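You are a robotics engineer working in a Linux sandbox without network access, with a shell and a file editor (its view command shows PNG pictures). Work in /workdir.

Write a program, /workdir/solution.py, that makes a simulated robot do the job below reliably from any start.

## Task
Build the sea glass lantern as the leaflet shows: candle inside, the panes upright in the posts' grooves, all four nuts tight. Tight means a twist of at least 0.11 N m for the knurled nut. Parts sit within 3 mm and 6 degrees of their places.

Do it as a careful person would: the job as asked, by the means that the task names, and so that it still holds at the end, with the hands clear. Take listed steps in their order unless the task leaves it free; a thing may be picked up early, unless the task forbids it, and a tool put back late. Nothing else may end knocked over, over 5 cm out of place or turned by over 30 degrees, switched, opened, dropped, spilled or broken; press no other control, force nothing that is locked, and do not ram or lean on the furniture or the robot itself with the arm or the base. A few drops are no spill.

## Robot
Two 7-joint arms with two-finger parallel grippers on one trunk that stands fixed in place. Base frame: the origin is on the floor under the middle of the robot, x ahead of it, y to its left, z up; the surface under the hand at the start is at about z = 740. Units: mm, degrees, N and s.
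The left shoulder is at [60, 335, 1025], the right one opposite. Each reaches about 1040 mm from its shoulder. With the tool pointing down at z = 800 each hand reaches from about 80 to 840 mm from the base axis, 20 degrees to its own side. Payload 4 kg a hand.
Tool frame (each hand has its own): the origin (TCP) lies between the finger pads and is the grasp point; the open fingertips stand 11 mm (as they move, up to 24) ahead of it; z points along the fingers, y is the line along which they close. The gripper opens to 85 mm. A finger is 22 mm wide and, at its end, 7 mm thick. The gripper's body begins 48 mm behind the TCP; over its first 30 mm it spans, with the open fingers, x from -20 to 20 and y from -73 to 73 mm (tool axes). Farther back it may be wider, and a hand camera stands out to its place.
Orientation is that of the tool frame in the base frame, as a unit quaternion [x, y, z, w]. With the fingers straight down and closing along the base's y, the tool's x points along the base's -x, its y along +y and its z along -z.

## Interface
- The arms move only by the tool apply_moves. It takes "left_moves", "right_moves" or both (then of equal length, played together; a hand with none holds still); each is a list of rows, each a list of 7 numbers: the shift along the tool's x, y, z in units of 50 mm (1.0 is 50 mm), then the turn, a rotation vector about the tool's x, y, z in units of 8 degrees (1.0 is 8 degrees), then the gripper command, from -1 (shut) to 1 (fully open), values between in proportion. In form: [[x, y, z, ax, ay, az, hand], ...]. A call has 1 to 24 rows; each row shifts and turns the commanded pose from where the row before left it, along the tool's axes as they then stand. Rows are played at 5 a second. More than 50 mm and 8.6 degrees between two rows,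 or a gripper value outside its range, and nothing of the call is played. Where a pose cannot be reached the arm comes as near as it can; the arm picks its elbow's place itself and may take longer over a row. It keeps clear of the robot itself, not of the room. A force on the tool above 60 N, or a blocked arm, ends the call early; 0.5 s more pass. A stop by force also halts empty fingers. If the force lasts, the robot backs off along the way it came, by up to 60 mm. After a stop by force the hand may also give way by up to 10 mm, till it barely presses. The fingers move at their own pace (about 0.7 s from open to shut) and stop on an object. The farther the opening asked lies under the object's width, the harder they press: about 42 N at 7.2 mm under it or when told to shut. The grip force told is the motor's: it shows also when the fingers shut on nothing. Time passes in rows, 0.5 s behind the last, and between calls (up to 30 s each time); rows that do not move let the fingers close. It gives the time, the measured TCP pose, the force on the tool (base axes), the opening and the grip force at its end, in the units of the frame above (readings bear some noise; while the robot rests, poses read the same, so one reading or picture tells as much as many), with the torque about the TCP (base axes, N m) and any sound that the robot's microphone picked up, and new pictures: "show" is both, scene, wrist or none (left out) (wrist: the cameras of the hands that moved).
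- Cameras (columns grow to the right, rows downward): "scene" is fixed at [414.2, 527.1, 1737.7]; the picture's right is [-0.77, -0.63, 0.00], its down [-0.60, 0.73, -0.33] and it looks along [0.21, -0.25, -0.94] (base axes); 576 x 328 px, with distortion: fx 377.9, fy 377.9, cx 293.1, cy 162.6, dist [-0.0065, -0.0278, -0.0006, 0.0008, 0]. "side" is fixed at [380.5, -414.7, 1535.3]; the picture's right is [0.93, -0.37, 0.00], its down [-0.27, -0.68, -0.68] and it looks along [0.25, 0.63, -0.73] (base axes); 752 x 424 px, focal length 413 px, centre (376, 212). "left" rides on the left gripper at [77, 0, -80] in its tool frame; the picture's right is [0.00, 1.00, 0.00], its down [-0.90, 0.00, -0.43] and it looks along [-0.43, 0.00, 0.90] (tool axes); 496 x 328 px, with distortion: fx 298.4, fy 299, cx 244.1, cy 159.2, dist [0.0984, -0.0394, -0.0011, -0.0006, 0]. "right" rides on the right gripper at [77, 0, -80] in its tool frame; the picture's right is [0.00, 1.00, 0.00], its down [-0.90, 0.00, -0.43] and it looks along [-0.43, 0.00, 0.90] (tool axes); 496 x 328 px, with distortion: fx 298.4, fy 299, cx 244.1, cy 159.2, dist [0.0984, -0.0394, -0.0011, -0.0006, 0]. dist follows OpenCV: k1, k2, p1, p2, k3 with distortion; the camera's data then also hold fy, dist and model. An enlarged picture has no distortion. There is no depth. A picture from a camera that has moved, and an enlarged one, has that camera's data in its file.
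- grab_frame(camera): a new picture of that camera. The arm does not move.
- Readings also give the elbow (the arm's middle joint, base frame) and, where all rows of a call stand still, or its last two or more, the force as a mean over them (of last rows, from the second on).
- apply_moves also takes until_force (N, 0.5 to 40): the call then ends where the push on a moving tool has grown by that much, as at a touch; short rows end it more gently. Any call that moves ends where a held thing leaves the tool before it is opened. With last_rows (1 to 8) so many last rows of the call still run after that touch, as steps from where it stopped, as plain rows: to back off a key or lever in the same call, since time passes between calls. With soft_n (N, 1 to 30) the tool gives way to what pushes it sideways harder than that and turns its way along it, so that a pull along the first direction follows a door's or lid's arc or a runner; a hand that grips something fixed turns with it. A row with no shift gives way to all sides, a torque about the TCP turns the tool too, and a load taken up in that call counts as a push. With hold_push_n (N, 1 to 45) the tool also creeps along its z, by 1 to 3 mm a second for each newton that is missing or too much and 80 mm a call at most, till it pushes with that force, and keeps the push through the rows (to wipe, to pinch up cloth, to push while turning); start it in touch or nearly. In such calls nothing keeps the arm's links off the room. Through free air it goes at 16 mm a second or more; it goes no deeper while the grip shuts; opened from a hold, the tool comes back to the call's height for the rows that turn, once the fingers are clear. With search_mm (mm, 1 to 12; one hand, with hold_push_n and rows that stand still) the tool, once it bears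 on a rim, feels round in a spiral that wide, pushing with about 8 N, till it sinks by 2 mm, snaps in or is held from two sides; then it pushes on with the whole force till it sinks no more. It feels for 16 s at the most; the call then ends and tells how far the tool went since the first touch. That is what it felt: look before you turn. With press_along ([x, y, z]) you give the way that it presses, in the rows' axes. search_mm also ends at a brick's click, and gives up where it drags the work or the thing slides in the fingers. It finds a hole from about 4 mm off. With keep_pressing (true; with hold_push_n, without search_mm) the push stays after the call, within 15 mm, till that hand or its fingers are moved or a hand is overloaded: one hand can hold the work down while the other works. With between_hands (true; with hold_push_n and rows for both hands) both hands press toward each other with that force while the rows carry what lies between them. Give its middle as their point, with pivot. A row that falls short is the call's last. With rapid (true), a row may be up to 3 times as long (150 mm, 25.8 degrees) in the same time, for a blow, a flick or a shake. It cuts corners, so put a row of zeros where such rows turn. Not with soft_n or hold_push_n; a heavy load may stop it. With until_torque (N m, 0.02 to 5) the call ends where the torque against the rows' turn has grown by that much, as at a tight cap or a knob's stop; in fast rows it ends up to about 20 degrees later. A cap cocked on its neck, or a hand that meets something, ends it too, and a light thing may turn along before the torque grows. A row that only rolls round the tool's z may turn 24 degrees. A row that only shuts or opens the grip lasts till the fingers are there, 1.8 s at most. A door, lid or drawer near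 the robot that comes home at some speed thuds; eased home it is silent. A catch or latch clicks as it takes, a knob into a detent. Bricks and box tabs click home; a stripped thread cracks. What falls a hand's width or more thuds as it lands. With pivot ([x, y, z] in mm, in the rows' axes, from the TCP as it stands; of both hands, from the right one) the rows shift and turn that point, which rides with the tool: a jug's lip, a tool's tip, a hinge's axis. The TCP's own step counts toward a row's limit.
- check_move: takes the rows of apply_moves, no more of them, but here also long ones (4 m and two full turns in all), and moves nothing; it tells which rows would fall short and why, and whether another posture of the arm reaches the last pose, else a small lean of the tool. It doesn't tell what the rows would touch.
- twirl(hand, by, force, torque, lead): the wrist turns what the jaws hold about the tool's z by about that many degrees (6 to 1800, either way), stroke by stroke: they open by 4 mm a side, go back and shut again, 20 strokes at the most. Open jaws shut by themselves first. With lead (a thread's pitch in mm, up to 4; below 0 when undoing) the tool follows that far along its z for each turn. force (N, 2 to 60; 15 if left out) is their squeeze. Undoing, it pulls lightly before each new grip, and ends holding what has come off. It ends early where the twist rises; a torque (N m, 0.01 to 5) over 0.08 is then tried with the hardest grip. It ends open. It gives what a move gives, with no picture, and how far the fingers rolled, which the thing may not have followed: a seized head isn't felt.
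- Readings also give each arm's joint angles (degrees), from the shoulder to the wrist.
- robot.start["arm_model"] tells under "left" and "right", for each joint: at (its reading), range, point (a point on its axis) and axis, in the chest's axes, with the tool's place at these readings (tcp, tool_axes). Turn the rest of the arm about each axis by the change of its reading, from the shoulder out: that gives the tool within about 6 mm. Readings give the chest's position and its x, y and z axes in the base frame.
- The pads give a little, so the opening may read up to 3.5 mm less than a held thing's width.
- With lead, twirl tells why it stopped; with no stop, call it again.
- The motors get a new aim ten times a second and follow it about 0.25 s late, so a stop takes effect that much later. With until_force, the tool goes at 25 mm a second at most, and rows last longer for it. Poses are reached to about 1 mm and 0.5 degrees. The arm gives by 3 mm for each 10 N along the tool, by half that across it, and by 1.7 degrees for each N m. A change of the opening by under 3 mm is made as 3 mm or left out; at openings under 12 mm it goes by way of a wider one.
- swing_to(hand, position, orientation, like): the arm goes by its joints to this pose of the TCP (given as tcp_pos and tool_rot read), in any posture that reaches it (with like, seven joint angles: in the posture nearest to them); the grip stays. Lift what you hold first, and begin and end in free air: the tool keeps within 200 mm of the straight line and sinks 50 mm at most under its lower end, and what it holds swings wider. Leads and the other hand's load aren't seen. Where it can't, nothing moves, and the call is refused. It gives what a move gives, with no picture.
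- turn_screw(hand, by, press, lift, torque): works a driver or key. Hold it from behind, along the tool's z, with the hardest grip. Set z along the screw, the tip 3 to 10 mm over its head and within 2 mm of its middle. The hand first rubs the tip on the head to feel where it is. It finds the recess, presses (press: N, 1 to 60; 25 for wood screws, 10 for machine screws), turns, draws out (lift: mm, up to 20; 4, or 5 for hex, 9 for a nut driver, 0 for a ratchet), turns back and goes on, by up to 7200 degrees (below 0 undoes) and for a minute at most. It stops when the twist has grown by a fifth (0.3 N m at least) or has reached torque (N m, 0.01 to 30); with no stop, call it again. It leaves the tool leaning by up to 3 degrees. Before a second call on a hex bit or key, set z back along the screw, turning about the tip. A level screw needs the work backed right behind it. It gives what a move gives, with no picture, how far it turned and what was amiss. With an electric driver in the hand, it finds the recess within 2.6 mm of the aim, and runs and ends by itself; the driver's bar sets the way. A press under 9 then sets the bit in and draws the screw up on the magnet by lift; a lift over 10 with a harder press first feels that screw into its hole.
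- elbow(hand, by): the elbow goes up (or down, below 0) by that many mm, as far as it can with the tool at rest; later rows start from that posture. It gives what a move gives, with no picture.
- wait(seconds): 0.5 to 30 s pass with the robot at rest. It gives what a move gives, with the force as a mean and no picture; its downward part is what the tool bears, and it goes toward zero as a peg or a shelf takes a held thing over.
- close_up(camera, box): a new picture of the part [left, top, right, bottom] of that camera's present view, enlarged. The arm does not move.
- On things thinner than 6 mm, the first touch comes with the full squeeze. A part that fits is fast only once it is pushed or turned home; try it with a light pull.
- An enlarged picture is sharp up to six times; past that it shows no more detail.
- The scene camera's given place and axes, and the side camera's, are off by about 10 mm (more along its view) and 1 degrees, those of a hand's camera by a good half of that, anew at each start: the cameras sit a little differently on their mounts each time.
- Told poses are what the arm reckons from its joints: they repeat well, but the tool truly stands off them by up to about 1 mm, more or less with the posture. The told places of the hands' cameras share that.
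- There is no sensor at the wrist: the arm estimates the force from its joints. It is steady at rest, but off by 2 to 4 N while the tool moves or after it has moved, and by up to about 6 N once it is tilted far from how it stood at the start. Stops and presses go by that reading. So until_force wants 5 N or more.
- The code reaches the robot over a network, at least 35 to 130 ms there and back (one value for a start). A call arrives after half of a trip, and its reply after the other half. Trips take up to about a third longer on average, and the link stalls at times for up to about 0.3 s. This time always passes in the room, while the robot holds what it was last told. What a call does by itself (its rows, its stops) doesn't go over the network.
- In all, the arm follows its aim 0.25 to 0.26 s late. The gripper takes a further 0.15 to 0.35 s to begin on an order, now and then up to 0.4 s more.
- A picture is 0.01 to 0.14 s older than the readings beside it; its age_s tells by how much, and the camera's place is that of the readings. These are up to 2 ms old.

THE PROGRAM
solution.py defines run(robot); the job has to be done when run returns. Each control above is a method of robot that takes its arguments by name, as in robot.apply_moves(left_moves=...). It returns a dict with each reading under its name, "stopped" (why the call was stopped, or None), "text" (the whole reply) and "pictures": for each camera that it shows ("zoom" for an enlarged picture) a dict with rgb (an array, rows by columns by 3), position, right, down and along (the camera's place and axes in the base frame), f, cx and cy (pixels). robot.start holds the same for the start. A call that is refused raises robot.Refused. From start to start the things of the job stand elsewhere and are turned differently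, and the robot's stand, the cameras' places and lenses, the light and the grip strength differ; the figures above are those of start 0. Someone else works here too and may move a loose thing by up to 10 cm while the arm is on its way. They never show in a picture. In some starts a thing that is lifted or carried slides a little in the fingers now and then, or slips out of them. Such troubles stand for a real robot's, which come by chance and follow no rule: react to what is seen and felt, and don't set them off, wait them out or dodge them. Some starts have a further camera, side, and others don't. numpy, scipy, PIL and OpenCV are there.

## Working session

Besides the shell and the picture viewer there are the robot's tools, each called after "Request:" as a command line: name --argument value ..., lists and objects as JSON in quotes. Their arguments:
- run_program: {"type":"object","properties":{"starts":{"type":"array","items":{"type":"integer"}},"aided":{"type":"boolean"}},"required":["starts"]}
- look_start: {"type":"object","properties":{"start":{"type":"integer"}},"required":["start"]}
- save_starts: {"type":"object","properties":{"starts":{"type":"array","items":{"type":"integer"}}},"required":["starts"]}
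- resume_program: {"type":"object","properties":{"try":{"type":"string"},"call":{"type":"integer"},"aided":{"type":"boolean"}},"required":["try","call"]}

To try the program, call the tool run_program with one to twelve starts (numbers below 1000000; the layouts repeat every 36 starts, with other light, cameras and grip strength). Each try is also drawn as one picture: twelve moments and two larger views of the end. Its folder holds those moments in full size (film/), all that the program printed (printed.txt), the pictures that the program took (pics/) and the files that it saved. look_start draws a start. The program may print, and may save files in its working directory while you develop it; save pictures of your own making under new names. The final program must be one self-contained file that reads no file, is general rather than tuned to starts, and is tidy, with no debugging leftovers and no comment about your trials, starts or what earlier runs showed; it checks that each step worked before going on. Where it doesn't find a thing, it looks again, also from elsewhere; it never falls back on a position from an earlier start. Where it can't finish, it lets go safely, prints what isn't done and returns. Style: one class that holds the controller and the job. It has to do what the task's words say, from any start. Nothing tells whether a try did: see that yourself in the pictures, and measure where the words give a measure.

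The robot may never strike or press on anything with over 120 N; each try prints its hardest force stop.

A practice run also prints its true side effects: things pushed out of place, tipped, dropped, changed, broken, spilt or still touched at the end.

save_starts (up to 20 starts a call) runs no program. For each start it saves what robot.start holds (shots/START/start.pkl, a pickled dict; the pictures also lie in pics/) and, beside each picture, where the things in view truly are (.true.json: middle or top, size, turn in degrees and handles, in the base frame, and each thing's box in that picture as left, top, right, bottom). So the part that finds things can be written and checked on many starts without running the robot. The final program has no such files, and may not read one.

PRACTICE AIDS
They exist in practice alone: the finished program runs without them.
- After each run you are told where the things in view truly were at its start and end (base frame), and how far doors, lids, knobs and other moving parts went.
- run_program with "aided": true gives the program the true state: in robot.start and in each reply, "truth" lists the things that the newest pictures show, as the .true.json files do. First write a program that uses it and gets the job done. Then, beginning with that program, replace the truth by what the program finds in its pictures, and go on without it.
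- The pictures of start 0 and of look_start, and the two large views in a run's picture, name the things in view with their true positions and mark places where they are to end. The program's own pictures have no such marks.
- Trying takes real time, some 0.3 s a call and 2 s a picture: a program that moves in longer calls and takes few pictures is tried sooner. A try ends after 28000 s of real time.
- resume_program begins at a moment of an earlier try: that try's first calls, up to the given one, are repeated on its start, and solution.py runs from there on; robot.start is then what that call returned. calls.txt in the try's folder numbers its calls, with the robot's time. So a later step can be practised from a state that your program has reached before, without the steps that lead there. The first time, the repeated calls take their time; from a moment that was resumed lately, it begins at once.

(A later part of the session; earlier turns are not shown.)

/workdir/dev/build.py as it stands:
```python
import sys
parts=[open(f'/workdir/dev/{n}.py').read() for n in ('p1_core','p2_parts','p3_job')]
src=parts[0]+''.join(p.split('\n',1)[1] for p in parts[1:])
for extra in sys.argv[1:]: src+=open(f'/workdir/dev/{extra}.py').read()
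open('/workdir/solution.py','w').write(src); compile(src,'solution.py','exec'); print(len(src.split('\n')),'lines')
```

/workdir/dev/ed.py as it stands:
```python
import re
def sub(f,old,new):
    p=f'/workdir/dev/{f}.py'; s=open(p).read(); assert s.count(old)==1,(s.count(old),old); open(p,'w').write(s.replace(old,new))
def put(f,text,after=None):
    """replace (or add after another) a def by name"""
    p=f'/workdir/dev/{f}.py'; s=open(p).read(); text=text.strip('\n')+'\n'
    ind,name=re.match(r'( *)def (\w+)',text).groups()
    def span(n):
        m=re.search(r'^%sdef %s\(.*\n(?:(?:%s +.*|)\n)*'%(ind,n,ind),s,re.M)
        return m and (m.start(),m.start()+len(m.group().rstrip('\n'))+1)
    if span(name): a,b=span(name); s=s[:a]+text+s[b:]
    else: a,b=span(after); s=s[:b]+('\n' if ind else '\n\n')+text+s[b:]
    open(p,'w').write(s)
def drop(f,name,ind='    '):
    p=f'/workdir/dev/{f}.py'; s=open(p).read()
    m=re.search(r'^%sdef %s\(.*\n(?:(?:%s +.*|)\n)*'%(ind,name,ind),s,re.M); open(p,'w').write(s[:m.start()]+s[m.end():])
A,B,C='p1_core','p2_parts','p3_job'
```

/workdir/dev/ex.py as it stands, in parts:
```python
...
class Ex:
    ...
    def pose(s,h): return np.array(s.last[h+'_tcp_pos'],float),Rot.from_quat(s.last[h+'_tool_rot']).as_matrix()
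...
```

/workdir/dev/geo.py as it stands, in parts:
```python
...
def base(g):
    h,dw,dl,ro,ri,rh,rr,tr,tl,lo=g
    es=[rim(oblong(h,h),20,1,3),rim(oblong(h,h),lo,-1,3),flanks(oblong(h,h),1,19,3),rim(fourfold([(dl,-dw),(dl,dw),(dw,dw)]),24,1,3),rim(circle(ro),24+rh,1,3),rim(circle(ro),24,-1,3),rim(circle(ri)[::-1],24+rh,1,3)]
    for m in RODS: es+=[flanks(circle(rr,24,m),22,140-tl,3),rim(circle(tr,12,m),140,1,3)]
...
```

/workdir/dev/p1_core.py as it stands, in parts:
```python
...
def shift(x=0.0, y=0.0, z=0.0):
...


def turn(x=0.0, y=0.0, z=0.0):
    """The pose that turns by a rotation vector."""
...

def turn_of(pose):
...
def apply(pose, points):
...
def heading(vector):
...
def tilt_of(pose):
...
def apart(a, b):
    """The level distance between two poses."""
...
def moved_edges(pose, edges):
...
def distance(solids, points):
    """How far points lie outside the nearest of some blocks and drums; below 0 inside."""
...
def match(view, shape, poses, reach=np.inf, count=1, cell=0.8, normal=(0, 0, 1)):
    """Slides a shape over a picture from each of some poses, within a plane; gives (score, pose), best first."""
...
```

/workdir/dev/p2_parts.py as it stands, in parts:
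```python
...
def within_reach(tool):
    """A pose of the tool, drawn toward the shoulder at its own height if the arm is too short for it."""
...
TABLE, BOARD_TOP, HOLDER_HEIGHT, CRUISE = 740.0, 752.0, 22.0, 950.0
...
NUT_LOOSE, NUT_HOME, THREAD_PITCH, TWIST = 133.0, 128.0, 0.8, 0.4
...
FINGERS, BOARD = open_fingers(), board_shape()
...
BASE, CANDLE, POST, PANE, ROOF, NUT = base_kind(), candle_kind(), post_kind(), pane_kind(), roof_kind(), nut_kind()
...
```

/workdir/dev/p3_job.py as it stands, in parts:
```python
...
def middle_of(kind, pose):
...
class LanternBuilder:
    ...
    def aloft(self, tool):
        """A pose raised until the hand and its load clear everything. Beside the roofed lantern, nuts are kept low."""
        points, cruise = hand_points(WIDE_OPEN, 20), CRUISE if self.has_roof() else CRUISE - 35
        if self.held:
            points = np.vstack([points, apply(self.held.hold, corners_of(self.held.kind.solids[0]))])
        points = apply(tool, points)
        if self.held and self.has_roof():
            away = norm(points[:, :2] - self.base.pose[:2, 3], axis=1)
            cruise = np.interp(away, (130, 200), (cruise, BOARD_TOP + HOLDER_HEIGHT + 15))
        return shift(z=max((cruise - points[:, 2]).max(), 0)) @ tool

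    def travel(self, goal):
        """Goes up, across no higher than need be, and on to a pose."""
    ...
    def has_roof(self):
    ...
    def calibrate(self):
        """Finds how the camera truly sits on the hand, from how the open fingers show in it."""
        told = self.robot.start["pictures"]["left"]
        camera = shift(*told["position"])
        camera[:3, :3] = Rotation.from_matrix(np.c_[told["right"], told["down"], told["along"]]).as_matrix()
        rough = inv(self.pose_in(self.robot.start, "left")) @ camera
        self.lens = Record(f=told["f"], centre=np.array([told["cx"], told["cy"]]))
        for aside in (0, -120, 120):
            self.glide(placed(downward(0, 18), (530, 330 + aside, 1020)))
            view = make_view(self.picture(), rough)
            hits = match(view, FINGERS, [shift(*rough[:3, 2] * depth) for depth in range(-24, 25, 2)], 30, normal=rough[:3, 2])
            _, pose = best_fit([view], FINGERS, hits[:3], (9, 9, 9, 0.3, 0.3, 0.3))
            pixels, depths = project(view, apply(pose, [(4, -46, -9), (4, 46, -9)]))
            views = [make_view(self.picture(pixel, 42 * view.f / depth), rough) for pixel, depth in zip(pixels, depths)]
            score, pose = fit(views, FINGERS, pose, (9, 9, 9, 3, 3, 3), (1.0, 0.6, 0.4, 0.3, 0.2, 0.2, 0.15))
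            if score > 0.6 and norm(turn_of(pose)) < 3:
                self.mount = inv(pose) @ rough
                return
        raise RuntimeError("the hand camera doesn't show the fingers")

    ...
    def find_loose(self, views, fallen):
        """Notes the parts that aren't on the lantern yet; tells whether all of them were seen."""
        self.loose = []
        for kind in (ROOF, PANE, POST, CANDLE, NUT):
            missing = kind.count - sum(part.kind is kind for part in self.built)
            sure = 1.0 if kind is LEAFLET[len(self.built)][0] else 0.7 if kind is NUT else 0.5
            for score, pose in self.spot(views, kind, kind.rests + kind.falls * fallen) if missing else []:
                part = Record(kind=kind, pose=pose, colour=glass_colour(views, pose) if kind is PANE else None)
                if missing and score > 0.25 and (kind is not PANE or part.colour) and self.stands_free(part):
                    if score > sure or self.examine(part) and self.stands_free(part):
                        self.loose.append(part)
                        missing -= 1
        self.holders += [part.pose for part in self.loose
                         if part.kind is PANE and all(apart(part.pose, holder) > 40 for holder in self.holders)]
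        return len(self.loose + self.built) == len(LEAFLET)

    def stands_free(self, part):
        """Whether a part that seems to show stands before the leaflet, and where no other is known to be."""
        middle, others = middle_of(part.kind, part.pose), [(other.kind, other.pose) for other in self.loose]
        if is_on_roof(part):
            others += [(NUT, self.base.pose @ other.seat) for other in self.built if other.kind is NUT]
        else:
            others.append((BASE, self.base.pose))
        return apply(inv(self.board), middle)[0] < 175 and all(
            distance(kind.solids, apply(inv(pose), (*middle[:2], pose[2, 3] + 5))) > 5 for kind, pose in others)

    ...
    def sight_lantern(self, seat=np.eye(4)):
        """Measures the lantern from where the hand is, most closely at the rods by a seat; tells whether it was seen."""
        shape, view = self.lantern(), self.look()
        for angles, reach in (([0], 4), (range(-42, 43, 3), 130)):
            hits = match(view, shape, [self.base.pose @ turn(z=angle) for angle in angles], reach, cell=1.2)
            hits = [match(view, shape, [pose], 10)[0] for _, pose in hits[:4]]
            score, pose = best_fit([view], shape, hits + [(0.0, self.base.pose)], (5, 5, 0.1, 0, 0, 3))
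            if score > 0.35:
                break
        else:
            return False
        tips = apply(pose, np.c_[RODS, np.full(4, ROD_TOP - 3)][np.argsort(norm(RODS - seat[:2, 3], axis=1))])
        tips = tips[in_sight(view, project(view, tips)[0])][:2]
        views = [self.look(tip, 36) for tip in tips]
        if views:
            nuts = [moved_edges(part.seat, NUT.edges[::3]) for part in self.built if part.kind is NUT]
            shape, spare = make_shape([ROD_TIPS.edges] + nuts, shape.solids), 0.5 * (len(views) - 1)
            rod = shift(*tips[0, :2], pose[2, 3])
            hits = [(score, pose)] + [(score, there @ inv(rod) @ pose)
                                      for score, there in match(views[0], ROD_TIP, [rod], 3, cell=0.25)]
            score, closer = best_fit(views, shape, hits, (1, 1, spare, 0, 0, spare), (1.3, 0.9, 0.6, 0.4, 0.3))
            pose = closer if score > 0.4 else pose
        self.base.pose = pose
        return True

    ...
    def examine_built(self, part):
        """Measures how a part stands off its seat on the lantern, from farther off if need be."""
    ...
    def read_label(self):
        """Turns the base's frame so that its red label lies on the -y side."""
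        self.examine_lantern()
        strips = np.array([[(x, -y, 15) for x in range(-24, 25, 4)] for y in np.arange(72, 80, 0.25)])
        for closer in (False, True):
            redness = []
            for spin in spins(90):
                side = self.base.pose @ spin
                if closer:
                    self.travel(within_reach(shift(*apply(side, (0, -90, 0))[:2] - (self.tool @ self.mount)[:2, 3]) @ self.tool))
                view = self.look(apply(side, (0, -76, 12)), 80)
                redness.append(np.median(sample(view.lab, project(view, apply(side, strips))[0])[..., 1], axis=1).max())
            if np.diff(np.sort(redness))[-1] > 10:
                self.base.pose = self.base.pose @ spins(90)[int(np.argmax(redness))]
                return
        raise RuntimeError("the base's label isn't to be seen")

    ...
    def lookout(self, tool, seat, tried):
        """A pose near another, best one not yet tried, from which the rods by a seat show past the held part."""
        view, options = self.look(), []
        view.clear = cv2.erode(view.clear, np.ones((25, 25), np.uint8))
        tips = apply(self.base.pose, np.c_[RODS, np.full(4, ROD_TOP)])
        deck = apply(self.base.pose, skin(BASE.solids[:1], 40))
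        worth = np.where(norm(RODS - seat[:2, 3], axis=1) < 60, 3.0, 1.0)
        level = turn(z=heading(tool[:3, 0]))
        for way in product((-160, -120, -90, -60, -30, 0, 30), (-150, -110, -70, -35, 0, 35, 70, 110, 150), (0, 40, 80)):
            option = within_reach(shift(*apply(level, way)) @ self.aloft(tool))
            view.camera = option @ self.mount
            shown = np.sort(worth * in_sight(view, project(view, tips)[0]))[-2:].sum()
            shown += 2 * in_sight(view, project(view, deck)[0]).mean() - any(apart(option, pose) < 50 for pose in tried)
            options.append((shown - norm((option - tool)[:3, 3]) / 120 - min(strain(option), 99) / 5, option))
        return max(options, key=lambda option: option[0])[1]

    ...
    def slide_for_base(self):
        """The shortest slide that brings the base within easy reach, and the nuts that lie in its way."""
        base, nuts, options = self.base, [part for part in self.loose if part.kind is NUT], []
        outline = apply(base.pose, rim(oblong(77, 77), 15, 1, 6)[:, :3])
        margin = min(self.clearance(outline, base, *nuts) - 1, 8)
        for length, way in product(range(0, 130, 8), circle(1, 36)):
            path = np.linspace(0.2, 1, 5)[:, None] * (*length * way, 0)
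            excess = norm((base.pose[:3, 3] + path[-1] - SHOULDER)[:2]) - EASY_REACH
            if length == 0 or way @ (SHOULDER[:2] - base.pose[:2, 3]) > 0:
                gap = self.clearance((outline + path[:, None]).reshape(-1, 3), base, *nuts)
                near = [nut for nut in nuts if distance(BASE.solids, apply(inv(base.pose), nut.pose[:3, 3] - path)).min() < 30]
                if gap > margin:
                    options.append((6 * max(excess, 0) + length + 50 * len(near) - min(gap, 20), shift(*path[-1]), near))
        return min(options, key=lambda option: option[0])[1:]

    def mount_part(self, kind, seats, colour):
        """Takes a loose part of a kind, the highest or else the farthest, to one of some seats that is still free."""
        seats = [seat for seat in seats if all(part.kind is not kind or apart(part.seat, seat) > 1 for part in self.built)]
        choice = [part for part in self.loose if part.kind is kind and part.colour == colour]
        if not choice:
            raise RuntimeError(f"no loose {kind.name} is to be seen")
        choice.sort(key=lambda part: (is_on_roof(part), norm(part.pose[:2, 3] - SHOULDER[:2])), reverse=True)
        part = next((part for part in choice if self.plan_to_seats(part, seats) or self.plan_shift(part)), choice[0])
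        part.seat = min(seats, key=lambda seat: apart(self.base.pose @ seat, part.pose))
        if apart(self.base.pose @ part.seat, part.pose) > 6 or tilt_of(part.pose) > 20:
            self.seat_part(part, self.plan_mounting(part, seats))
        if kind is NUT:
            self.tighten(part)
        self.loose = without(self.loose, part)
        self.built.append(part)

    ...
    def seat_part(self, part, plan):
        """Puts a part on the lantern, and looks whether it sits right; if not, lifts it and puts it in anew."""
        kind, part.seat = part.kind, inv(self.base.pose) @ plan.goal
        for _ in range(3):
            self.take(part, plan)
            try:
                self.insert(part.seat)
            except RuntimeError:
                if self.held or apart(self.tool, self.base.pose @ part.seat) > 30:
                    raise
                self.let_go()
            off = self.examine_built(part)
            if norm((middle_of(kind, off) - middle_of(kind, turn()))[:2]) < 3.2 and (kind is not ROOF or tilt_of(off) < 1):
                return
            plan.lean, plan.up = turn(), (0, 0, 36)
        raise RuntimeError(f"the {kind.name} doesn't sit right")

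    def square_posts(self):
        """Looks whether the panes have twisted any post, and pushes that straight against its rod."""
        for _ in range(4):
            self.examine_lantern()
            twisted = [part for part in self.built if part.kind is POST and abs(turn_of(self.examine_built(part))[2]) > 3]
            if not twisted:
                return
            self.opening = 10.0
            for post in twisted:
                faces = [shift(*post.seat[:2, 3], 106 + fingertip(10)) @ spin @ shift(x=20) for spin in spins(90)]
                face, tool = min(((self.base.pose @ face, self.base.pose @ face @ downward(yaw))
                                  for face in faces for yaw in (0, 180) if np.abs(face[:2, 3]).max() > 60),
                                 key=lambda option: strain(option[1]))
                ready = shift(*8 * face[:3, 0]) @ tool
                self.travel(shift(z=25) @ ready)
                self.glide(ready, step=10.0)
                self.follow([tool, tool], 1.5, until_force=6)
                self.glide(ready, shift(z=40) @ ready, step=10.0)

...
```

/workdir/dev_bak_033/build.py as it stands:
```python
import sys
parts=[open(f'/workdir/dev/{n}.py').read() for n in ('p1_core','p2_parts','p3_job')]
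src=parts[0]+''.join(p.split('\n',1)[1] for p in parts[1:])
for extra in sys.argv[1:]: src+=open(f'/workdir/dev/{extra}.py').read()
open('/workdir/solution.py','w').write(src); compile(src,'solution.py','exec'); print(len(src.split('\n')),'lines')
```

```bash
cd /workdir/dev; python3 - <<'EOF'
from ed import *
sub(C,'''            hits = match(view, FINGERS, [shift(*rough[:3, 2] * depth) for depth in range(-24, 25, 2)], 30, normal=rough[:3, 2])
''','''            guesses = [shift(*rough[:3, 2] * depth) for depth in range(-24, 25, 2)]
            hits = match(view, FINGERS, guesses, 30, normal=rough[:3, 2])
''')
sub(C,"Measures the lantern from where the hand is, most closely at the rods by a seat; tells whether it was seen.","Measures the lantern from where the hand is, most closely by a seat; tells whether it was seen.")
sub(C,'''                    self.travel(within_reach(shift(*apply(side, (0, -90, 0))[:2] - (self.tool @ self.mount)[:2, 3]) @ self.tool))
''','''                    way = apply(side, (0, -90, 0)) - (self.tool @ self.mount)[:3, 3]
                    self.travel(within_reach(shift(*way[:2]) @ self.tool))
''')
sub(C,'''        level = turn(z=heading(tool[:3, 0]))
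        for way in product((-160, -120, -90, -60, -30, 0, 30), (-150, -110, -70, -35, 0, 35, 70, 110, 150), (0, 40, 80)):
''','''        level, asides = turn(z=heading(tool[:3, 0])), (-150, -110, -70, -35, 0, 35, 70, 110, 150)
        for way in product((-160, -120, -90, -60, -30, 0, 30), asides, (0, 40, 80)):
''')
sub(C,'''                near = [nut for nut in nuts if distance(BASE.solids, apply(inv(base.pose), nut.pose[:3, 3] - path)).min() < 30]
                if gap > margin:
                    options.append((6 * max(excess, 0) + length + 50 * len(near) - min(gap, 20), shift(*path[-1]), near))
''','''                near = [nut for nut in nuts
                        if distance(BASE.solids, apply(inv(base.pose), nut.pose[:3, 3] - path)).min() < 30]
                cost = 6 * max(excess, 0) + length + 50 * len(near) - min(gap, 20)
                if gap > margin:
                    options.append((cost, shift(*path[-1]), near))
''')
put(C,'''
    def mounted(self, kind):
        return [part for part in self.built if part.kind is kind]
''',after='has_roof')
drop(C,'has_roof')
s=open('p3_job.py').read().replace('self.has_roof()','self.mounted(ROOF)'); open('p3_job.py','w').write(s)
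sub(C,'''        found, levels = [], [BOARD_TOP] + [BOARD_TOP + NUT_HOME] * (kind is NUT and self.mounted(ROOF))
''','''        found, levels = [], [BOARD_TOP, BOARD_TOP + NUT_HOME] if kind is NUT and self.mounted(ROOF) else [BOARD_TOP]
''')
sub(C,"all(part.kind is not kind or apart(part.seat, seat) > 1 for part in self.built)","all(apart(part.seat, seat) > 1 for part in self.mounted(kind))")
sub(C,"[part for part in self.built if part.kind is POST and abs(turn_of(self.examine_built(part))[2]) > 3]","[post for post in self.mounted(POST) if abs(turn_of(self.examine_built(post))[2]) > 3]")
sub(C,"sum(part.kind is kind for part in self.built)","len(self.mounted(kind))")
sub(C,"[(NUT, self.base.pose @ other.seat) for other in self.built if other.kind is NUT]","[(NUT, self.base.pose @ nut.seat) for nut in self.mounted(NUT)]")
sub(C,"[moved_edges(part.seat, NUT.edges[::3]) for part in self.built if part.kind is NUT]","[moved_edges(nut.seat, NUT.edges[::3]) for nut in self.mounted(NUT)]")
sub(C,'''            if norm((middle_of(kind, off) - middle_of(kind, turn()))[:2]) < 3.2 and (kind is not ROOF or tilt_of(off) < 1):
''','''            if norm(middle_of(kind, off)[:2]) < 3.2 and (kind is not ROOF or tilt_of(off) < 1):
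''')
EOF
grep -n has_roof *.py; awk 'length>120{print FILENAME":"FNR": "$0}' p[123]_*.py; python3 dry.py 28 | cut -c1-200; cd ..; python3 - <<'EOF'
import re,glob,numpy as np,collections
D=collections.defaultdict(list)
for f in glob.glob('runs/03[023]*/log.txt'):
    for l in open(f):
        m=re.search(r'= off (\w+) True \[(.*?)\] \[(.*?)\]',l)
        if m: a,b=(np.array(list(map(float,m[i].split()))) for i in (2,3)); D[m[1]].append((np.linalg.norm(a),np.linalg.norm(b[:2]),abs(b[2])))
for k,v in D.items(): print(k,len(v),np.percentile(v,[50,95,100],axis=0).T.round(1).tolist())
EOF
python3 dev/build.py hooks
```

```text
x_drop.py:7:    if _left.get(k.name) and (k is not NUT or self.has_roof()):
28 d32>608 ba0/0 ca3/15 po1/15 po1/15 po1/15 po1/15 pa2/10 pa1/10 pa0/10 pa1/10 ro2/17 nu1/0 nu5/15 nu3/15 nu1/0 381s 9s
candle 35 [[1.0, 1.5, 1.6], [0.2, 0.4, 0.5], [0.0, 0.0, 0.0]]
post 356 [[0.8, 1.4, 2.1], [0.2, 0.3, 0.4], [0.3, 2.8, 6.0]]
pane 140 [[1.2, 1.9, 2.8], [0.2, 1.0, 1.1], [0.2, 0.5, 0.7]]
roof 34 [[0.9, 1.7, 1.8], [0.6, 0.8, 0.9], [0.1, 0.3, 0.3]]
nut 131 [[0.4, 0.8, 1.3], [0.0, 0.1, 0.1], [0.0, 0.0, 0.0]]
1520 lines
```

Request:
run_program --starts '[221,222,223,224,225,226,227,228,229,230,231,232]'

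```text
start 221: the program ran to its end; ended at 1671 s after 788 calls; force stops 0; side effects: none; picture: runs/034_start221/film.png
truly, at the start (base frame, mm): lantern base middle [664.0, 329.0, 822.0], turned 88.0 degrees; flameless candle middle [651.0, 181.0, 781.0], turned -177.0 degrees; grooved post middle [591.0, 459.0, 802.0], turned -90.0 degrees; grooved post middle [661.0, 459.0, 802.0], turned -90.0 degrees; grooved post middle [731.0, 459.0, 802.0], turned -90.0 degrees; grooved post middle [801.0, 459.0, 802.0], turned -90.0 degrees; blue glass pane middle [731.0, 594.0, 799.0], turned -90.0 degrees; green glass pane middle [661.0, 594.0, 799.0], turned -90.0 degrees; green glass pane middle [801.0, 594.0, 799.0], turned -90.0 degrees; blue glass pane middle [591.0, 594.0, 799.0], turned -90.0 degrees; lantern roof middle [766.0, 39.0, 793.0], turned -90.0 degrees; knurled nut middle [481.0, 132.0, 746.0], turned 81.0 degrees; knurled nut middle [551.0, 11.0, 758.0], turned 63.0 degrees; knurled nut middle [470.0, 39.0, 746.0], turned 141.0 degrees; knurled nut middle [533.0, -95.0, 746.0], turned -174.0 degrees
truly, at the end (base frame, mm): lantern base middle [663.0, 332.0, 822.0], turned 86.0 degrees; flameless candle middle [663.0, 332.0, 805.0], turned -179.0 degrees; grooved post middle [718.0, 381.0, 822.0], turned -93.0 degrees; grooved post middle [711.0, 277.0, 822.0], turned -94.0 degrees; grooved post middle [606.0, 284.0, 822.0], turned -94.0 degrees; grooved post middle [614.0, 387.0, 822.0], turned -95.0 degrees; blue glass pane middle [610.0, 336.0, 823.0], turned 86.0 degrees; green glass pane middle [659.0, 281.0, 823.0], turned 176.0 degrees; green glass pane middle [666.0, 383.0, 823.0], turned 176.0 degrees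; blue glass pane middle [715.0, 329.0, 823.0], turned -94.0 degrees; lantern roof middle [662.0, 332.0, 901.0], turned 86.0 degrees; knurled nut middle [717.0, 380.0, 886.0], turned 124.0 degrees; knurled nut middle [607.0, 283.0, 886.0], turned 14.0 degrees; knurled nut middle [710.0, 277.0, 886.0], turned 62.0 degrees; knurled nut middle [613.0, 387.0, 886.0], turned -130.0 degrees; lantern work board middle [696.0, 295.0, 757.0], turned -90.0 degrees
Setback: the nut isn't where it was.
The lantern is built and its nuts are tight.
clock 1671.1 real 1860 pics 187

start 222: the program ran to its end; ended at 1220 s after 634 calls; force stops 0; side effects: none; picture: runs/034_start222/film.png
truly, at the start (base frame, mm): lantern base middle [645.0, 294.0, 822.0], turned -90.0 degrees; flameless candle middle [745.0, 340.0, 781.0], turned -75.0 degrees; grooved post middle [541.0, 459.0, 802.0], turned -90.0 degrees; grooved post middle [611.0, 459.0, 802.0], turned -90.0 degrees; grooved post middle [681.0, 459.0, 802.0], turned -90.0 degrees; grooved post middle [751.0, 459.0, 802.0], turned -90.0 degrees; blue glass pane middle [681.0, 594.0, 799.0], turned -90.0 degrees; green glass pane middle [611.0, 594.0, 799.0], turned -90.0 degrees; green glass pane middle [751.0, 594.0, 799.0], turned -90.0 degrees; blue glass pane middle [541.0, 594.0, 799.0], turned -90.0 degrees; lantern roof middle [716.0, 39.0, 793.0], turned -90.0 degrees; knurled nut middle [449.0, 101.0, 746.0], turned -68.0 degrees; knurled nut middle [507.0, 275.0, 758.0], turned -29.0 degrees; knurled nut middle [356.0, 26.0, 746.0], turned -158.0 degrees; knurled nut middle [446.0, -23.0, 746.0], turned 104.0 degrees
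truly, at the end (base frame, mm): lantern base middle [644.0, 294.0, 822.0], turned -91.0 degrees; flameless candle middle [646.0, 294.0, 805.0], turned -124.0 degrees; grooved post middle [593.0, 242.0, 822.0], turned -90.0 degrees; grooved post middle [594.0, 347.0, 822.0], turned -90.0 degrees; grooved post middle [698.0, 345.0, 822.0], turned -90.0 degrees; grooved post middle [697.0, 240.0, 822.0], turned -91.0 degrees; blue glass pane middle [594.0, 294.0, 823.0], turned 89.0 degrees; green glass pane middle [646.0, 346.0, 823.0], turned 179.0 degrees; green glass pane middle [645.0, 242.0, 823.0], turned 179.0 degrees; blue glass pane middle [698.0, 292.0, 823.0], turned 89.0 degrees; lantern roof middle [645.0, 293.0, 901.0], turned 89.0 degrees; knurled nut middle [698.0, 345.0, 886.0], turned 0.0 degrees; knurled nut middle [594.0, 346.0, 886.0], turned -46.0 degrees; knurled nut middle [593.0, 242.0, 886.0], turned 168.0 degrees; knurled nut middle [697.0, 241.0, 886.0], turned 9.0 degrees; lantern work board middle [646.0, 294.0, 757.0], turned -90.0 degrees
Setback: the nut has left the fingers.
The lantern is built and its nuts are tight.
clock 1220.4 real 1406 pics 181

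start 223: the program ran to its end; ended at 1430 s after 700 calls; force stops 0; side effects: none; picture: runs/034_start223/film.png
truly, at the start (base frame, mm): lantern base middle [734.0, 349.0, 822.0], turned -72.0 degrees; flameless candle middle [662.0, 185.0, 781.0], turned -125.0 degrees; grooved post middle [591.0, 459.0, 802.0], turned -90.0 degrees; grooved post middle [661.0, 459.0, 802.0], turned -90.0 degrees; grooved post middle [731.0, 459.0, 802.0], turned -90.0 degrees; grooved post middle [801.0, 459.0, 802.0], turned -90.0 degrees; blue glass pane middle [731.0, 594.0, 799.0], turned -90.0 degrees; green glass pane middle [661.0, 594.0, 799.0], turned -90.0 degrees; green glass pane middle [801.0, 594.0, 799.0], turned -90.0 degrees; blue glass pane middle [591.0, 594.0, 799.0], turned -90.0 degrees; lantern roof middle [766.0, 39.0, 793.0], turned -90.0 degrees; knurled nut middle [533.0, 403.0, 758.0], turned -169.0 degrees; knurled nut middle [655.0, -98.0, 746.0], turned -101.0 degrees; knurled nut middle [528.0, -28.0, 758.0], turned 3.0 degrees; knurled nut middle [628.0, -15.0, 758.0], turned -134.0 degrees
truly, at the end (base frame, mm): lantern base middle [667.0, 322.0, 822.0], turned -74.0 degrees; flameless candle middle [668.0, 323.0, 805.0], turned -170.0 degrees; grooved post middle [631.0, 258.0, 822.0], turned -73.0 degrees; grooved post middle [602.0, 358.0, 822.0], turned -74.0 degrees; grooved post middle [703.0, 387.0, 822.0], turned -164.0 degrees; grooved post middle [732.0, 286.0, 822.0], turned -74.0 degrees; blue glass pane middle [616.0, 308.0, 823.0], turned 106.0 degrees; green glass pane middle [652.0, 373.0, 823.0], turned -164.0 degrees; green glass pane middle [681.0, 272.0, 823.0], turned -164.0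 degrees; blue glass pane middle [718.0, 336.0, 823.0], turned 106.0 degrees; lantern roof middle [668.0, 322.0, 901.0], turned -74.0 degrees; knurled nut middle [632.0, 258.0, 886.0], turned 72.0 degrees; knurled nut middle [732.0, 287.0, 886.0], turned -101.0 degrees; knurled nut middle [603.0, 358.0, 886.0], turned -52.0 degrees; knurled nut middle [703.0, 387.0, 886.0], turned -165.0 degrees; lantern work board middle [696.0, 294.0, 757.0], turned -90.0 degrees
The lantern is built and its nuts are tight.
clock 1430.4 real 1696 pics 167

start 224: the program ran to its end; ended at 1479 s after 660 calls; force stops 0; side effects: none; picture: runs/034_start224/film.png
truly, at the start (base frame, mm): lantern base middle [589.0, 263.0, 822.0], turned 6.0 degrees; flameless candle middle [689.0, 106.0, 781.0], turned -2.0 degrees; grooved post middle [541.0, 409.0, 802.0], turned -90.0 degrees; grooved post middle [611.0, 409.0, 802.0], turned -90.0 degrees; grooved post middle [681.0, 409.0, 802.0], turned -90.0 degrees; grooved post middle [751.0, 409.0, 802.0], turned -90.0 degrees; blue glass pane middle [681.0, 544.0, 799.0], turned -90.0 degrees; green glass pane middle [611.0, 544.0, 799.0], turned -90.0 degrees; green glass pane middle [751.0, 544.0, 799.0], turned -90.0 degrees; blue glass pane middle [541.0, 544.0, 799.0], turned -90.0 degrees; lantern roof middle [716.0, -11.0, 793.0], turned -90.0 degrees; knurled nut middle [390.0, -58.0, 746.0], turned -63.0 degrees; knurled nut middle [489.0, 22.0, 758.0], turned 22.0 degrees; knurled nut middle [389.0, 94.0, 746.0], turned -179.0 degrees; knurled nut middle [590.0, -77.0, 758.0], turned -49.0 degrees; lantern work board middle [646.0, 244.0, 757.0], turned -90.0 degrees
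truly, at the end (base frame, mm): lantern base middle [589.0, 264.0, 822.0], turned 5.0 degrees; flameless candle middle [589.0, 264.0, 805.0], turned 5.0 degrees; grooved post middle [646.0, 218.0, 822.0], turned -85.0 degrees; grooved post middle [541.0, 209.0, 822.0], turned -83.0 degrees; grooved post middle [532.0, 312.0, 822.0], turned -85.0 degrees; grooved post middle [636.0, 322.0, 822.0], turned -84.0 degrees; blue glass pane middle [549.0, 289.0, 820.0], turned 52.0 degrees; green glass pane middle [612.0, 541.0, 799.0], turned -90.0 degrees; green glass pane middle [641.0, 271.0, 823.0], turned 95.0 degrees; blue glass pane middle [593.0, 213.0, 823.0], turned -175.0 degrees; lantern roof middle [716.0, -11.0, 793.0], turned -90.0 degrees; knurled nut middle [390.0, -58.0, 746.0], turned -63.0 degrees; knurled nut middle [489.0, 22.0, 758.0], turned 22.0 degrees; knurled nut middle [389.0, 94.0, 746.0], turned -179.0 degrees; knurled nut middle [590.0, -77.0, 758.0], turned -49.0 degrees; lantern work board middle [646.0, 244.0, 757.0], turned -90.0 degrees
Setback: the pane doesn't go into its place.
Setback: the pane has left the fingers.
Setback: the pane doesn't go into its place.
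Setback: the pane doesn't go into its place.
Setback: the pane doesn't go into its place.
Setback: the pane doesn't go into its place.
Setback: the pane doesn't go into its place.
Setback: the pane doesn't go into its place.
Not done: pane, pane, roof, nut, nut, nut, nut
clock 1478.7 real 1869 pics 246

start 225: the program ran to its end; ended at 1513 s after 771 calls; force stops 0; side effects: none; picture: runs/034_start225/film.png
truly, at the start (base frame, mm): lantern base middle [749.0, 256.0, 822.0], turned 172.0 degrees; flameless candle middle [800.0, 119.0, 781.0], turned 56.0 degrees; grooved post middle [591.0, 359.0, 802.0], turned -90.0 degrees; grooved post middle [661.0, 359.0, 802.0], turned -90.0 degrees; grooved post middle [731.0, 359.0, 802.0], turned -90.0 degrees; grooved post middle [801.0, 359.0, 802.0], turned -90.0 degrees; blue glass pane middle [731.0, 494.0, 799.0], turned -90.0 degrees; green glass pane middle [661.0, 494.0, 799.0], turned -90.0 degrees; green glass pane middle [801.0, 494.0, 799.0], turned -90.0 degrees; blue glass pane middle [591.0, 494.0, 799.0], turned -90.0 degrees; lantern roof middle [766.0, -61.0, 793.0], turned -90.0 degrees; knurled nut middle [561.0, 184.0, 758.0], turned -105.0 degrees; knurled nut middle [551.0, -139.0, 758.0], turned 156.0 degrees; knurled nut middle [486.0, 257.0, 746.0], turned 18.0 degrees; knurled nut middle [491.0, 156.0, 746.0], turned 123.0 degrees
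truly, at the end (base frame, mm): lantern base middle [654.0, 240.0, 822.0], turned 171.0 degrees; flameless candle middle [654.0, 238.0, 805.0], turned 60.0 degrees; grooved post middle [610.0, 298.0, 822.0], turned -98.0 degrees; grooved post middle [713.0, 283.0, 822.0], turned -99.0 degrees; grooved post middle [698.0, 179.0, 822.0], turned -98.0 degrees; grooved post middle [594.0, 194.0, 822.0], turned -101.0 degrees; blue glass pane middle [662.0, 291.0, 823.0], turned 171.0 degrees; green glass pane middle [705.0, 232.0, 823.0], turned 81.0 degrees; green glass pane middle [602.0, 245.0, 823.0], turned 82.0 degrees; blue glass pane middle [645.0, 186.0, 823.0], turned 172.0 degrees; lantern roof middle [653.0, 239.0, 901.0], turned -8.0 degrees; knurled nut middle [610.0, 298.0, 886.0], turned -122.0 degrees; knurled nut middle [594.0, 195.0, 886.0], turned 71.0 degrees; knurled nut middle [697.0, 179.0, 886.0], turned -38.0 degrees; knurled nut middle [713.0, 282.0, 886.0], turned 131.0 degrees; lantern work board middle [696.0, 194.0, 757.0], turned -90.0 degrees
Setback: the pane doesn't go into its place.
The lantern is built and its nuts are tight.
clock 1513.2 real 1691 pics 198

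start 226: the program ran to its end; ended at 1602 s after 777 calls; force stops 0; side effects: none; picture: runs/034_start226/film.png
truly, at the start (base frame, mm): lantern base middle [707.0, 208.0, 822.0], turned -70.0 degrees; flameless candle middle [796.0, 59.0, 781.0], turned 90.0 degrees; grooved post middle [591.0, 359.0, 802.0], turned -90.0 degrees; grooved post middle [661.0, 359.0, 802.0], turned -90.0 degrees; grooved post middle [731.0, 359.0, 802.0], turned -90.0 degrees; grooved post middle [801.0, 359.0, 802.0], turned -90.0 degrees; blue glass pane middle [731.0, 494.0, 799.0], turned -90.0 degrees; green glass pane middle [661.0, 494.0, 799.0], turned -90.0 degrees; green glass pane middle [801.0, 494.0, 799.0], turned -90.0 degrees; blue glass pane middle [591.0, 494.0, 799.0], turned -90.0 degrees; lantern roof middle [766.0, -61.0, 793.0], turned -90.0 degrees; knurled nut middle [476.0, 315.0, 746.0], turned -95.0 degrees; knurled nut middle [569.0, 172.0, 758.0], turned -15.0 degrees; knurled nut middle [536.0, -67.0, 758.0], turned -18.0 degrees; knurled nut middle [606.0, -150.0, 758.0], turned -15.0 degrees
truly, at the end (base frame, mm): lantern base middle [659.0, 235.0, 822.0], turned -73.0 degrees; flameless candle middle [660.0, 236.0, 805.0], turned 121.0 degrees; grooved post middle [625.0, 170.0, 822.0], turned -75.0 degrees; grooved post middle [596.0, 271.0, 822.0], turned -163.0 degrees; grooved post middle [695.0, 301.0, 822.0], turned -73.0 degrees; grooved post middle [725.0, 200.0, 822.0], turned -73.0 degrees; blue glass pane middle [611.0, 221.0, 823.0], turned 106.0 degrees; green glass pane middle [645.0, 286.0, 823.0], turned -163.0 degrees; green glass pane middle [675.0, 184.0, 823.0], turned -163.0 degrees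; blue glass pane middle [709.0, 251.0, 823.0], turned 107.0 degrees; lantern roof middle [661.0, 236.0, 901.0], turned -73.0 degrees; knurled nut middle [625.0, 171.0, 886.0], turned -156.0 degrees; knurled nut middle [595.0, 270.0, 886.0], turned -119.0 degrees; knurled nut middle [695.0, 300.0, 886.0], turned -30.0 degrees; knurled nut middle [725.0, 200.0, 886.0], turned -63.0 degrees; lantern work board middle [696.0, 194.0, 757.0], turned -90.0 degrees
The lantern is built and its nuts are tight.
clock 1602.1 real 1840 pics 176

start 227: the program ran to its end; ended at 1054 s after 563 calls; force stops 0; side effects: none; picture: runs/034_start227/film.png
truly, at the start (base frame, mm): lantern base middle [649.0, 278.0, 822.0], turned 51.0 degrees; flameless candle middle [746.0, 109.0, 781.0], turned 90.0 degrees; grooved post middle [541.0, 409.0, 802.0], turned -90.0 degrees; grooved post middle [611.0, 409.0, 802.0], turned -90.0 degrees; grooved post middle [681.0, 409.0, 802.0], turned -90.0 degrees; grooved post middle [751.0, 409.0, 802.0], turned -90.0 degrees; blue glass pane middle [681.0, 544.0, 799.0], turned -90.0 degrees; green glass pane middle [611.0, 544.0, 799.0], turned -90.0 degrees; green glass pane middle [751.0, 544.0, 799.0], turned -90.0 degrees; blue glass pane middle [541.0, 544.0, 799.0], turned -90.0 degrees; lantern roof middle [716.0, -11.0, 793.0], turned -90.0 degrees; knurled nut middle [488.0, 263.0, 758.0], turned 91.0 degrees; knurled nut middle [480.0, -116.0, 758.0], turned -174.0 degrees; knurled nut middle [574.0, -21.0, 758.0], turned 110.0 degrees; knurled nut middle [483.0, 182.0, 758.0], turned 133.0 degrees
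truly, at the end (base frame, mm): lantern base middle [650.0, 278.0, 822.0], turned 51.0 degrees; flameless candle middle [650.0, 279.0, 805.0], turned 66.0 degrees; grooved post middle [722.0, 286.0, 822.0], turned -129.0 degrees; grooved post middle [657.0, 206.0, 822.0], turned -130.0 degrees; grooved post middle [641.0, 351.0, 822.0], turned -129.0 degrees; grooved post middle [576.0, 270.0, 822.0], turned -129.0 degrees; blue glass pane middle [689.0, 246.0, 823.0], turned -129.0 degrees; green glass pane middle [617.0, 238.0, 823.0], turned 142.0 degrees; green glass pane middle [682.0, 318.0, 823.0], turned 141.0 degrees; blue glass pane middle [609.0, 310.0, 823.0], turned -129.0 degrees; lantern roof middle [650.0, 278.0, 901.0], turned 51.0 degrees; knurled nut middle [722.0, 287.0, 886.0], turned 103.0 degrees; knurled nut middle [576.0, 271.0, 886.0], turned -161.0 degrees; knurled nut middle [641.0, 352.0, 886.0], turned 41.0 degrees; knurled nut middle [657.0, 206.0, 886.0], turned 43.0 degrees; lantern work board middle [646.0, 244.0, 757.0], turned -90.0 degrees
The lantern is built and its nuts are tight.
clock 1054.0 real 1255 pics 159

start 228: the program ran to its end; ended at 1120 s after 608 calls; force stops 0; side effects: none; picture: runs/034_start228/film.png
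truly, at the start (base frame, mm): lantern base middle [721.0, 181.0, 822.0], turned 153.0 degrees; flameless candle middle [795.0, 320.0, 781.0], turned -63.0 degrees; grooved post middle [591.0, 359.0, 802.0], turned -90.0 degrees; grooved post middle [661.0, 359.0, 802.0], turned -90.0 degrees; grooved post middle [731.0, 359.0, 802.0], turned -90.0 degrees; grooved post middle [801.0, 359.0, 802.0], turned -90.0 degrees; blue glass pane middle [731.0, 494.0, 799.0], turned -90.0 degrees; green glass pane middle [661.0, 494.0, 799.0], turned -90.0 degrees; green glass pane middle [801.0, 494.0, 799.0], turned -90.0 degrees; blue glass pane middle [591.0, 494.0, 799.0], turned -90.0 degrees; lantern roof middle [766.0, -61.0, 793.0], turned -90.0 degrees; knurled nut middle [538.0, -82.0, 758.0], turned -28.0 degrees; knurled nut middle [436.0, -3.0, 746.0], turned -18.0 degrees; knurled nut middle [460.0, 124.0, 746.0], turned 103.0 degrees; knurled nut middle [576.0, 175.0, 758.0], turned 14.0 degrees
truly, at the end (base frame, mm): lantern base middle [652.0, 193.0, 822.0], turned 153.0 degrees; flameless candle middle [652.0, 192.0, 805.0], turned -165.0 degrees; grooved post middle [629.0, 263.0, 822.0], turned -118.0 degrees; grooved post middle [722.0, 214.0, 822.0], turned -118.0 degrees; grooved post middle [674.0, 122.0, 822.0], turned -118.0 degrees; grooved post middle [581.0, 170.0, 822.0], turned -117.0 degrees; blue glass pane middle [676.0, 238.0, 823.0], turned 152.0 degrees; green glass pane middle [698.0, 167.0, 823.0], turned -117.0 degrees; green glass pane middle [604.0, 216.0, 823.0], turned -118.0 degrees; blue glass pane middle [627.0, 146.0, 823.0], turned 152.0 degrees; lantern roof middle [651.0, 194.0, 901.0], turned -27.0 degrees; knurled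 nut middle [581.0, 170.0, 886.0], turned -33.0 degrees; knurled nut middle [674.0, 122.0, 886.0], turned -84.0 degrees; knurled nut middle [629.0, 263.0, 886.0], turned 23.0 degrees; knurled nut middle [721.0, 215.0, 886.0], turned -45.0 degrees; lantern work board middle [696.0, 194.0, 757.0], turned -90.0 degrees
The lantern is built and its nuts are tight.
clock 1119.8 real 1264 pics 171

start 229: the program ran to its end; ended at 1196 s after 629 calls; force stops 0; side effects: none; picture: runs/034_start229/film.png
truly, at the start (base frame, mm): lantern base middle [631.0, 281.0, 822.0], turned 16.0 degrees; flameless candle middle [650.0, 121.0, 781.0], turned -112.0 degrees; grooved post middle [591.0, 409.0, 802.0], turned -90.0 degrees; grooved post middle [661.0, 409.0, 802.0], turned -90.0 degrees; grooved post middle [731.0, 409.0, 802.0], turned -90.0 degrees; grooved post middle [801.0, 409.0, 802.0], turned -90.0 degrees; blue glass pane middle [731.0, 544.0, 799.0], turned -90.0 degrees; green glass pane middle [661.0, 544.0, 799.0], turned -90.0 degrees; green glass pane middle [801.0, 544.0, 799.0], turned -90.0 degrees; blue glass pane middle [591.0, 544.0, 799.0], turned -90.0 degrees; lantern roof middle [766.0, -11.0, 793.0], turned -90.0 degrees; knurled nut middle [534.0, -109.0, 758.0], turned -70.0 degrees; knurled nut middle [412.0, 78.0, 746.0], turned 25.0 degrees; knurled nut middle [450.0, 253.0, 746.0], turned -61.0 degrees; knurled nut middle [532.0, 138.0, 758.0], turned 15.0 degrees
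truly, at the end (base frame, mm): lantern base middle [628.0, 283.0, 822.0], turned 16.0 degrees; flameless candle middle [627.0, 285.0, 805.0], turned -96.0 degrees; grooved post middle [693.0, 250.0, 822.0], turned -74.0 degrees; grooved post middle [592.0, 220.0, 822.0], turned -162.0 degrees; grooved post middle [562.0, 320.0, 822.0], turned -73.0 degrees; grooved post middle [663.0, 349.0, 822.0], turned -73.0 degrees; blue glass pane middle [643.0, 236.0, 823.0], turned -164.0 degrees; green glass pane middle [576.0, 270.0, 823.0], turned 107.0 degrees; green glass pane middle [677.0, 300.0, 823.0], turned 106.0 degrees; blue glass pane middle [612.0, 334.0, 823.0], turned -163.0 degrees; lantern roof middle [627.0, 285.0, 901.0], turned 16.0 degrees; knurled nut middle [663.0, 349.0, 886.0], turned -29.0 degrees; knurled nut middle [592.0, 220.0, 886.0], turned 51.0 degrees; knurled nut middle [692.0, 249.0, 886.0], turned -88.0 degrees; knurled nut middle [563.0, 320.0, 886.0], turned -11.0 degrees; lantern work board middle [696.0, 245.0, 757.0], turned -90.0 degrees
Setback: the post has left the fingers.
Setback: the nut has left the fingers.
The lantern is built and its nuts are tight.
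clock 1196.3 real 1428 pics 184

start 230: the program ran to its end; ended at 1187 s after 604 calls; force stops 0; side effects: none; picture: runs/034_start230/film.png
truly, at the start (base frame, mm): lantern base middle [671.0, 198.0, 822.0], turned 7.0 degrees; flameless candle middle [634.0, 60.0, 781.0], turned -170.0 degrees; grooved post middle [541.0, 359.0, 802.0], turned -90.0 degrees; grooved post middle [611.0, 359.0, 802.0], turned -90.0 degrees; grooved post middle [681.0, 359.0, 802.0], turned -90.0 degrees; grooved post middle [751.0, 359.0, 802.0], turned -90.0 degrees; blue glass pane middle [681.0, 494.0, 799.0], turned -90.0 degrees; green glass pane middle [611.0, 494.0, 799.0], turned -90.0 degrees; green glass pane middle [751.0, 494.0, 799.0], turned -90.0 degrees; blue glass pane middle [541.0, 494.0, 799.0], turned -90.0 degrees; lantern roof middle [716.0, -61.0, 793.0], turned -90.0 degrees; knurled nut middle [496.0, -80.0, 758.0], turned 1.0 degrees; knurled nut middle [481.0, 27.0, 758.0], turned 20.0 degrees; knurled nut middle [538.0, 150.0, 758.0], turned -41.0 degrees; knurled nut middle [502.0, -155.0, 758.0], turned 180.0 degrees
truly, at the end (base frame, mm): lantern base middle [656.0, 216.0, 822.0], turned 6.0 degrees; flameless candle middle [657.0, 216.0, 805.0], turned -146.0 degrees; grooved post middle [713.0, 171.0, 822.0], turned -84.0 degrees; grooved post middle [609.0, 159.0, 822.0], turned -86.0 degrees; grooved post middle [598.0, 262.0, 822.0], turned -84.0 degrees; grooved post middle [702.0, 274.0, 822.0], turned -84.0 degrees; blue glass pane middle [661.0, 164.0, 823.0], turned -173.0 degrees; green glass pane middle [708.0, 222.0, 823.0], turned 96.0 degrees; green glass pane middle [604.0, 211.0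, 823.0], turned 97.0 degrees; blue glass pane middle [651.0, 268.0, 823.0], turned -174.0 degrees; lantern roof middle [656.0, 218.0, 901.0], turned 6.0 degrees; knurled nut middle [598.0, 263.0, 886.0], turned -35.0 degrees; knurled nut middle [610.0, 159.0, 886.0], turned 45.0 degrees; knurled nut middle [713.0, 171.0, 886.0], turned -178.0 degrees; knurled nut middle [702.0, 275.0, 886.0], turned 129.0 degrees; lantern work board middle [646.0, 194.0, 757.0], turned -90.0 degrees
Setback: the fingers missed the nut.
The lantern is built and its nuts are tight.
clock 1186.7 real 1423 pics 173

start 231: the program ran to its end; ended at 1131 s after 581 calls; force stops 0; side effects: none; picture: runs/034_start231/film.png
truly, at the start (base frame, mm): lantern base middle [647.0, 274.0, 822.0], turned -143.0 degrees; flameless candle middle [611.0, 112.0, 781.0], turned 93.0 degrees; grooved post middle [541.0, 409.0, 802.0], turned -90.0 degrees; grooved post middle [611.0, 409.0, 802.0], turned -90.0 degrees; grooved post middle [681.0, 409.0, 802.0], turned -90.0 degrees; grooved post middle [751.0, 409.0, 802.0], turned -90.0 degrees; blue glass pane middle [681.0, 544.0, 799.0], turned -90.0 degrees; green glass pane middle [611.0, 544.0, 799.0], turned -90.0 degrees; green glass pane middle [751.0, 544.0, 799.0], turned -90.0 degrees; blue glass pane middle [541.0, 544.0, 799.0], turned -90.0 degrees; lantern roof middle [716.0, -11.0, 793.0], turned -90.0 degrees; knurled nut middle [485.0, 236.0, 758.0], turned -120.0 degrees; knurled nut middle [417.0, -28.0, 746.0], turned -148.0 degrees; knurled nut middle [558.0, -113.0, 758.0], turned -180.0 degrees; knurled nut middle [413.0, 104.0, 746.0], turned 68.0 degrees; lantern work board middle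 [646.0, 244.0, 757.0], turned -90.0 degrees
truly, at the end (base frame, mm): lantern base middle [648.0, 274.0, 822.0], turned -144.0 degrees; flameless candle middle [649.0, 274.0, 805.0], turned 39.0 degrees; grooved post middle [576.0, 285.0, 822.0], turned -145.0 degrees; grooved post middle [722.0, 261.0, 822.0], turned -143.0 degrees; grooved post middle [660.0, 346.0, 822.0], turned -144.0 degrees; grooved post middle [637.0, 200.0, 822.0], turned -143.0 degrees; blue glass pane middle [618.0, 315.0, 823.0], turned -144.0 degrees; green glass pane middle [690.0, 304.0, 823.0], turned 126.0 degrees; green glass pane middle [607.0, 242.0, 823.0], turned 126.0 degrees; blue glass pane middle [680.0, 231.0, 823.0], turned -145.0 degrees; lantern roof middle [648.0, 273.0, 901.0], turned 36.0 degrees; knurled nut middle [576.0, 286.0, 886.0], turned 163.0 degrees; knurled nut middle [661.0, 346.0, 886.0], turned 149.0 degrees; knurled nut middle [637.0, 201.0, 886.0], turned 102.0 degrees; knurled nut middle [721.0, 262.0, 886.0], turned -10.0 degrees; lantern work board middle [646.0, 244.0, 757.0], turned -90.0 degrees
The lantern is built and its nuts are tight.
clock 1130.7 real 1306 pics 164

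start 232: the program ran to its end; ended at 1218 s after 642 calls; force stops 0; side effects: none; picture: runs/034_start232/film.png
truly, at the start (base frame, mm): lantern base middle [612.0, 284.0, 822.0], turned -54.0 degrees; flameless candle middle [652.0, 128.0, 781.0], turned -71.0 degrees; grooved post middle [541.0, 409.0, 802.0], turned -90.0 degrees; grooved post middle [611.0, 409.0, 802.0], turned -90.0 degrees; grooved post middle [681.0, 409.0, 802.0], turned -90.0 degrees; grooved post middle [751.0, 409.0, 802.0], turned -90.0 degrees; blue glass pane middle [681.0, 544.0, 799.0], turned -90.0 degrees; green glass pane middle [611.0, 544.0, 799.0], turned -90.0 degrees; green glass pane middle [751.0, 544.0, 799.0], turned -90.0 degrees; blue glass pane middle [541.0, 544.0, 799.0], turned -90.0 degrees; lantern roof middle [716.0, -11.0, 793.0], turned -90.0 degrees; knurled nut middle [400.0, 222.0, 746.0], turned -150.0 degrees; knurled nut middle [482.0, 11.0, 758.0], turned 123.0 degrees; knurled nut middle [491.0, 101.0, 758.0], turned -6.0 degrees; knurled nut middle [567.0, -112.0, 758.0], turned 40.0 degrees
truly, at the end (base frame, mm): lantern base middle [611.0, 285.0, 822.0], turned -55.0 degrees; flameless candle middle [613.0, 285.0, 805.0], turned -100.0 degrees; grooved post middle [599.0, 213.0, 822.0], turned -145.0 degrees; grooved post middle [539.0, 298.0, 822.0], turned 125.0 degrees; grooved post middle [624.0, 358.0, 822.0], turned -55.0 degrees; grooved post middle [685.0, 272.0, 822.0], turned -143.0 degrees; blue glass pane middle [569.0, 256.0, 823.0], turned 125.0 degrees; green glass pane middle [582.0, 327.0, 823.0], turned -145.0 degrees; green glass pane middle [643.0, 242.0, 823.0], turned -145.0 degrees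; blue glass pane middle [654.0, 316.0, 823.0], turned 125.0 degrees; lantern roof middle [612.0, 286.0, 901.0], turned -55.0 degrees; knurled nut middle [598.0, 213.0, 886.0], turned -152.0 degrees; knurled nut middle [624.0, 358.0, 886.0], turned 110.0 degrees; knurled nut middle [539.0, 298.0, 886.0], turned -53.0 degrees; knurled nut middle [684.0, 272.0, 886.0], turned -8.0 degrees; lantern work board middle [646.0, 244.0, 757.0], turned -90.0 degrees
Setback: the nut has left the fingers.
The lantern is built and its nuts are tight.
clock 1218.1 real 1419 pics 176
```

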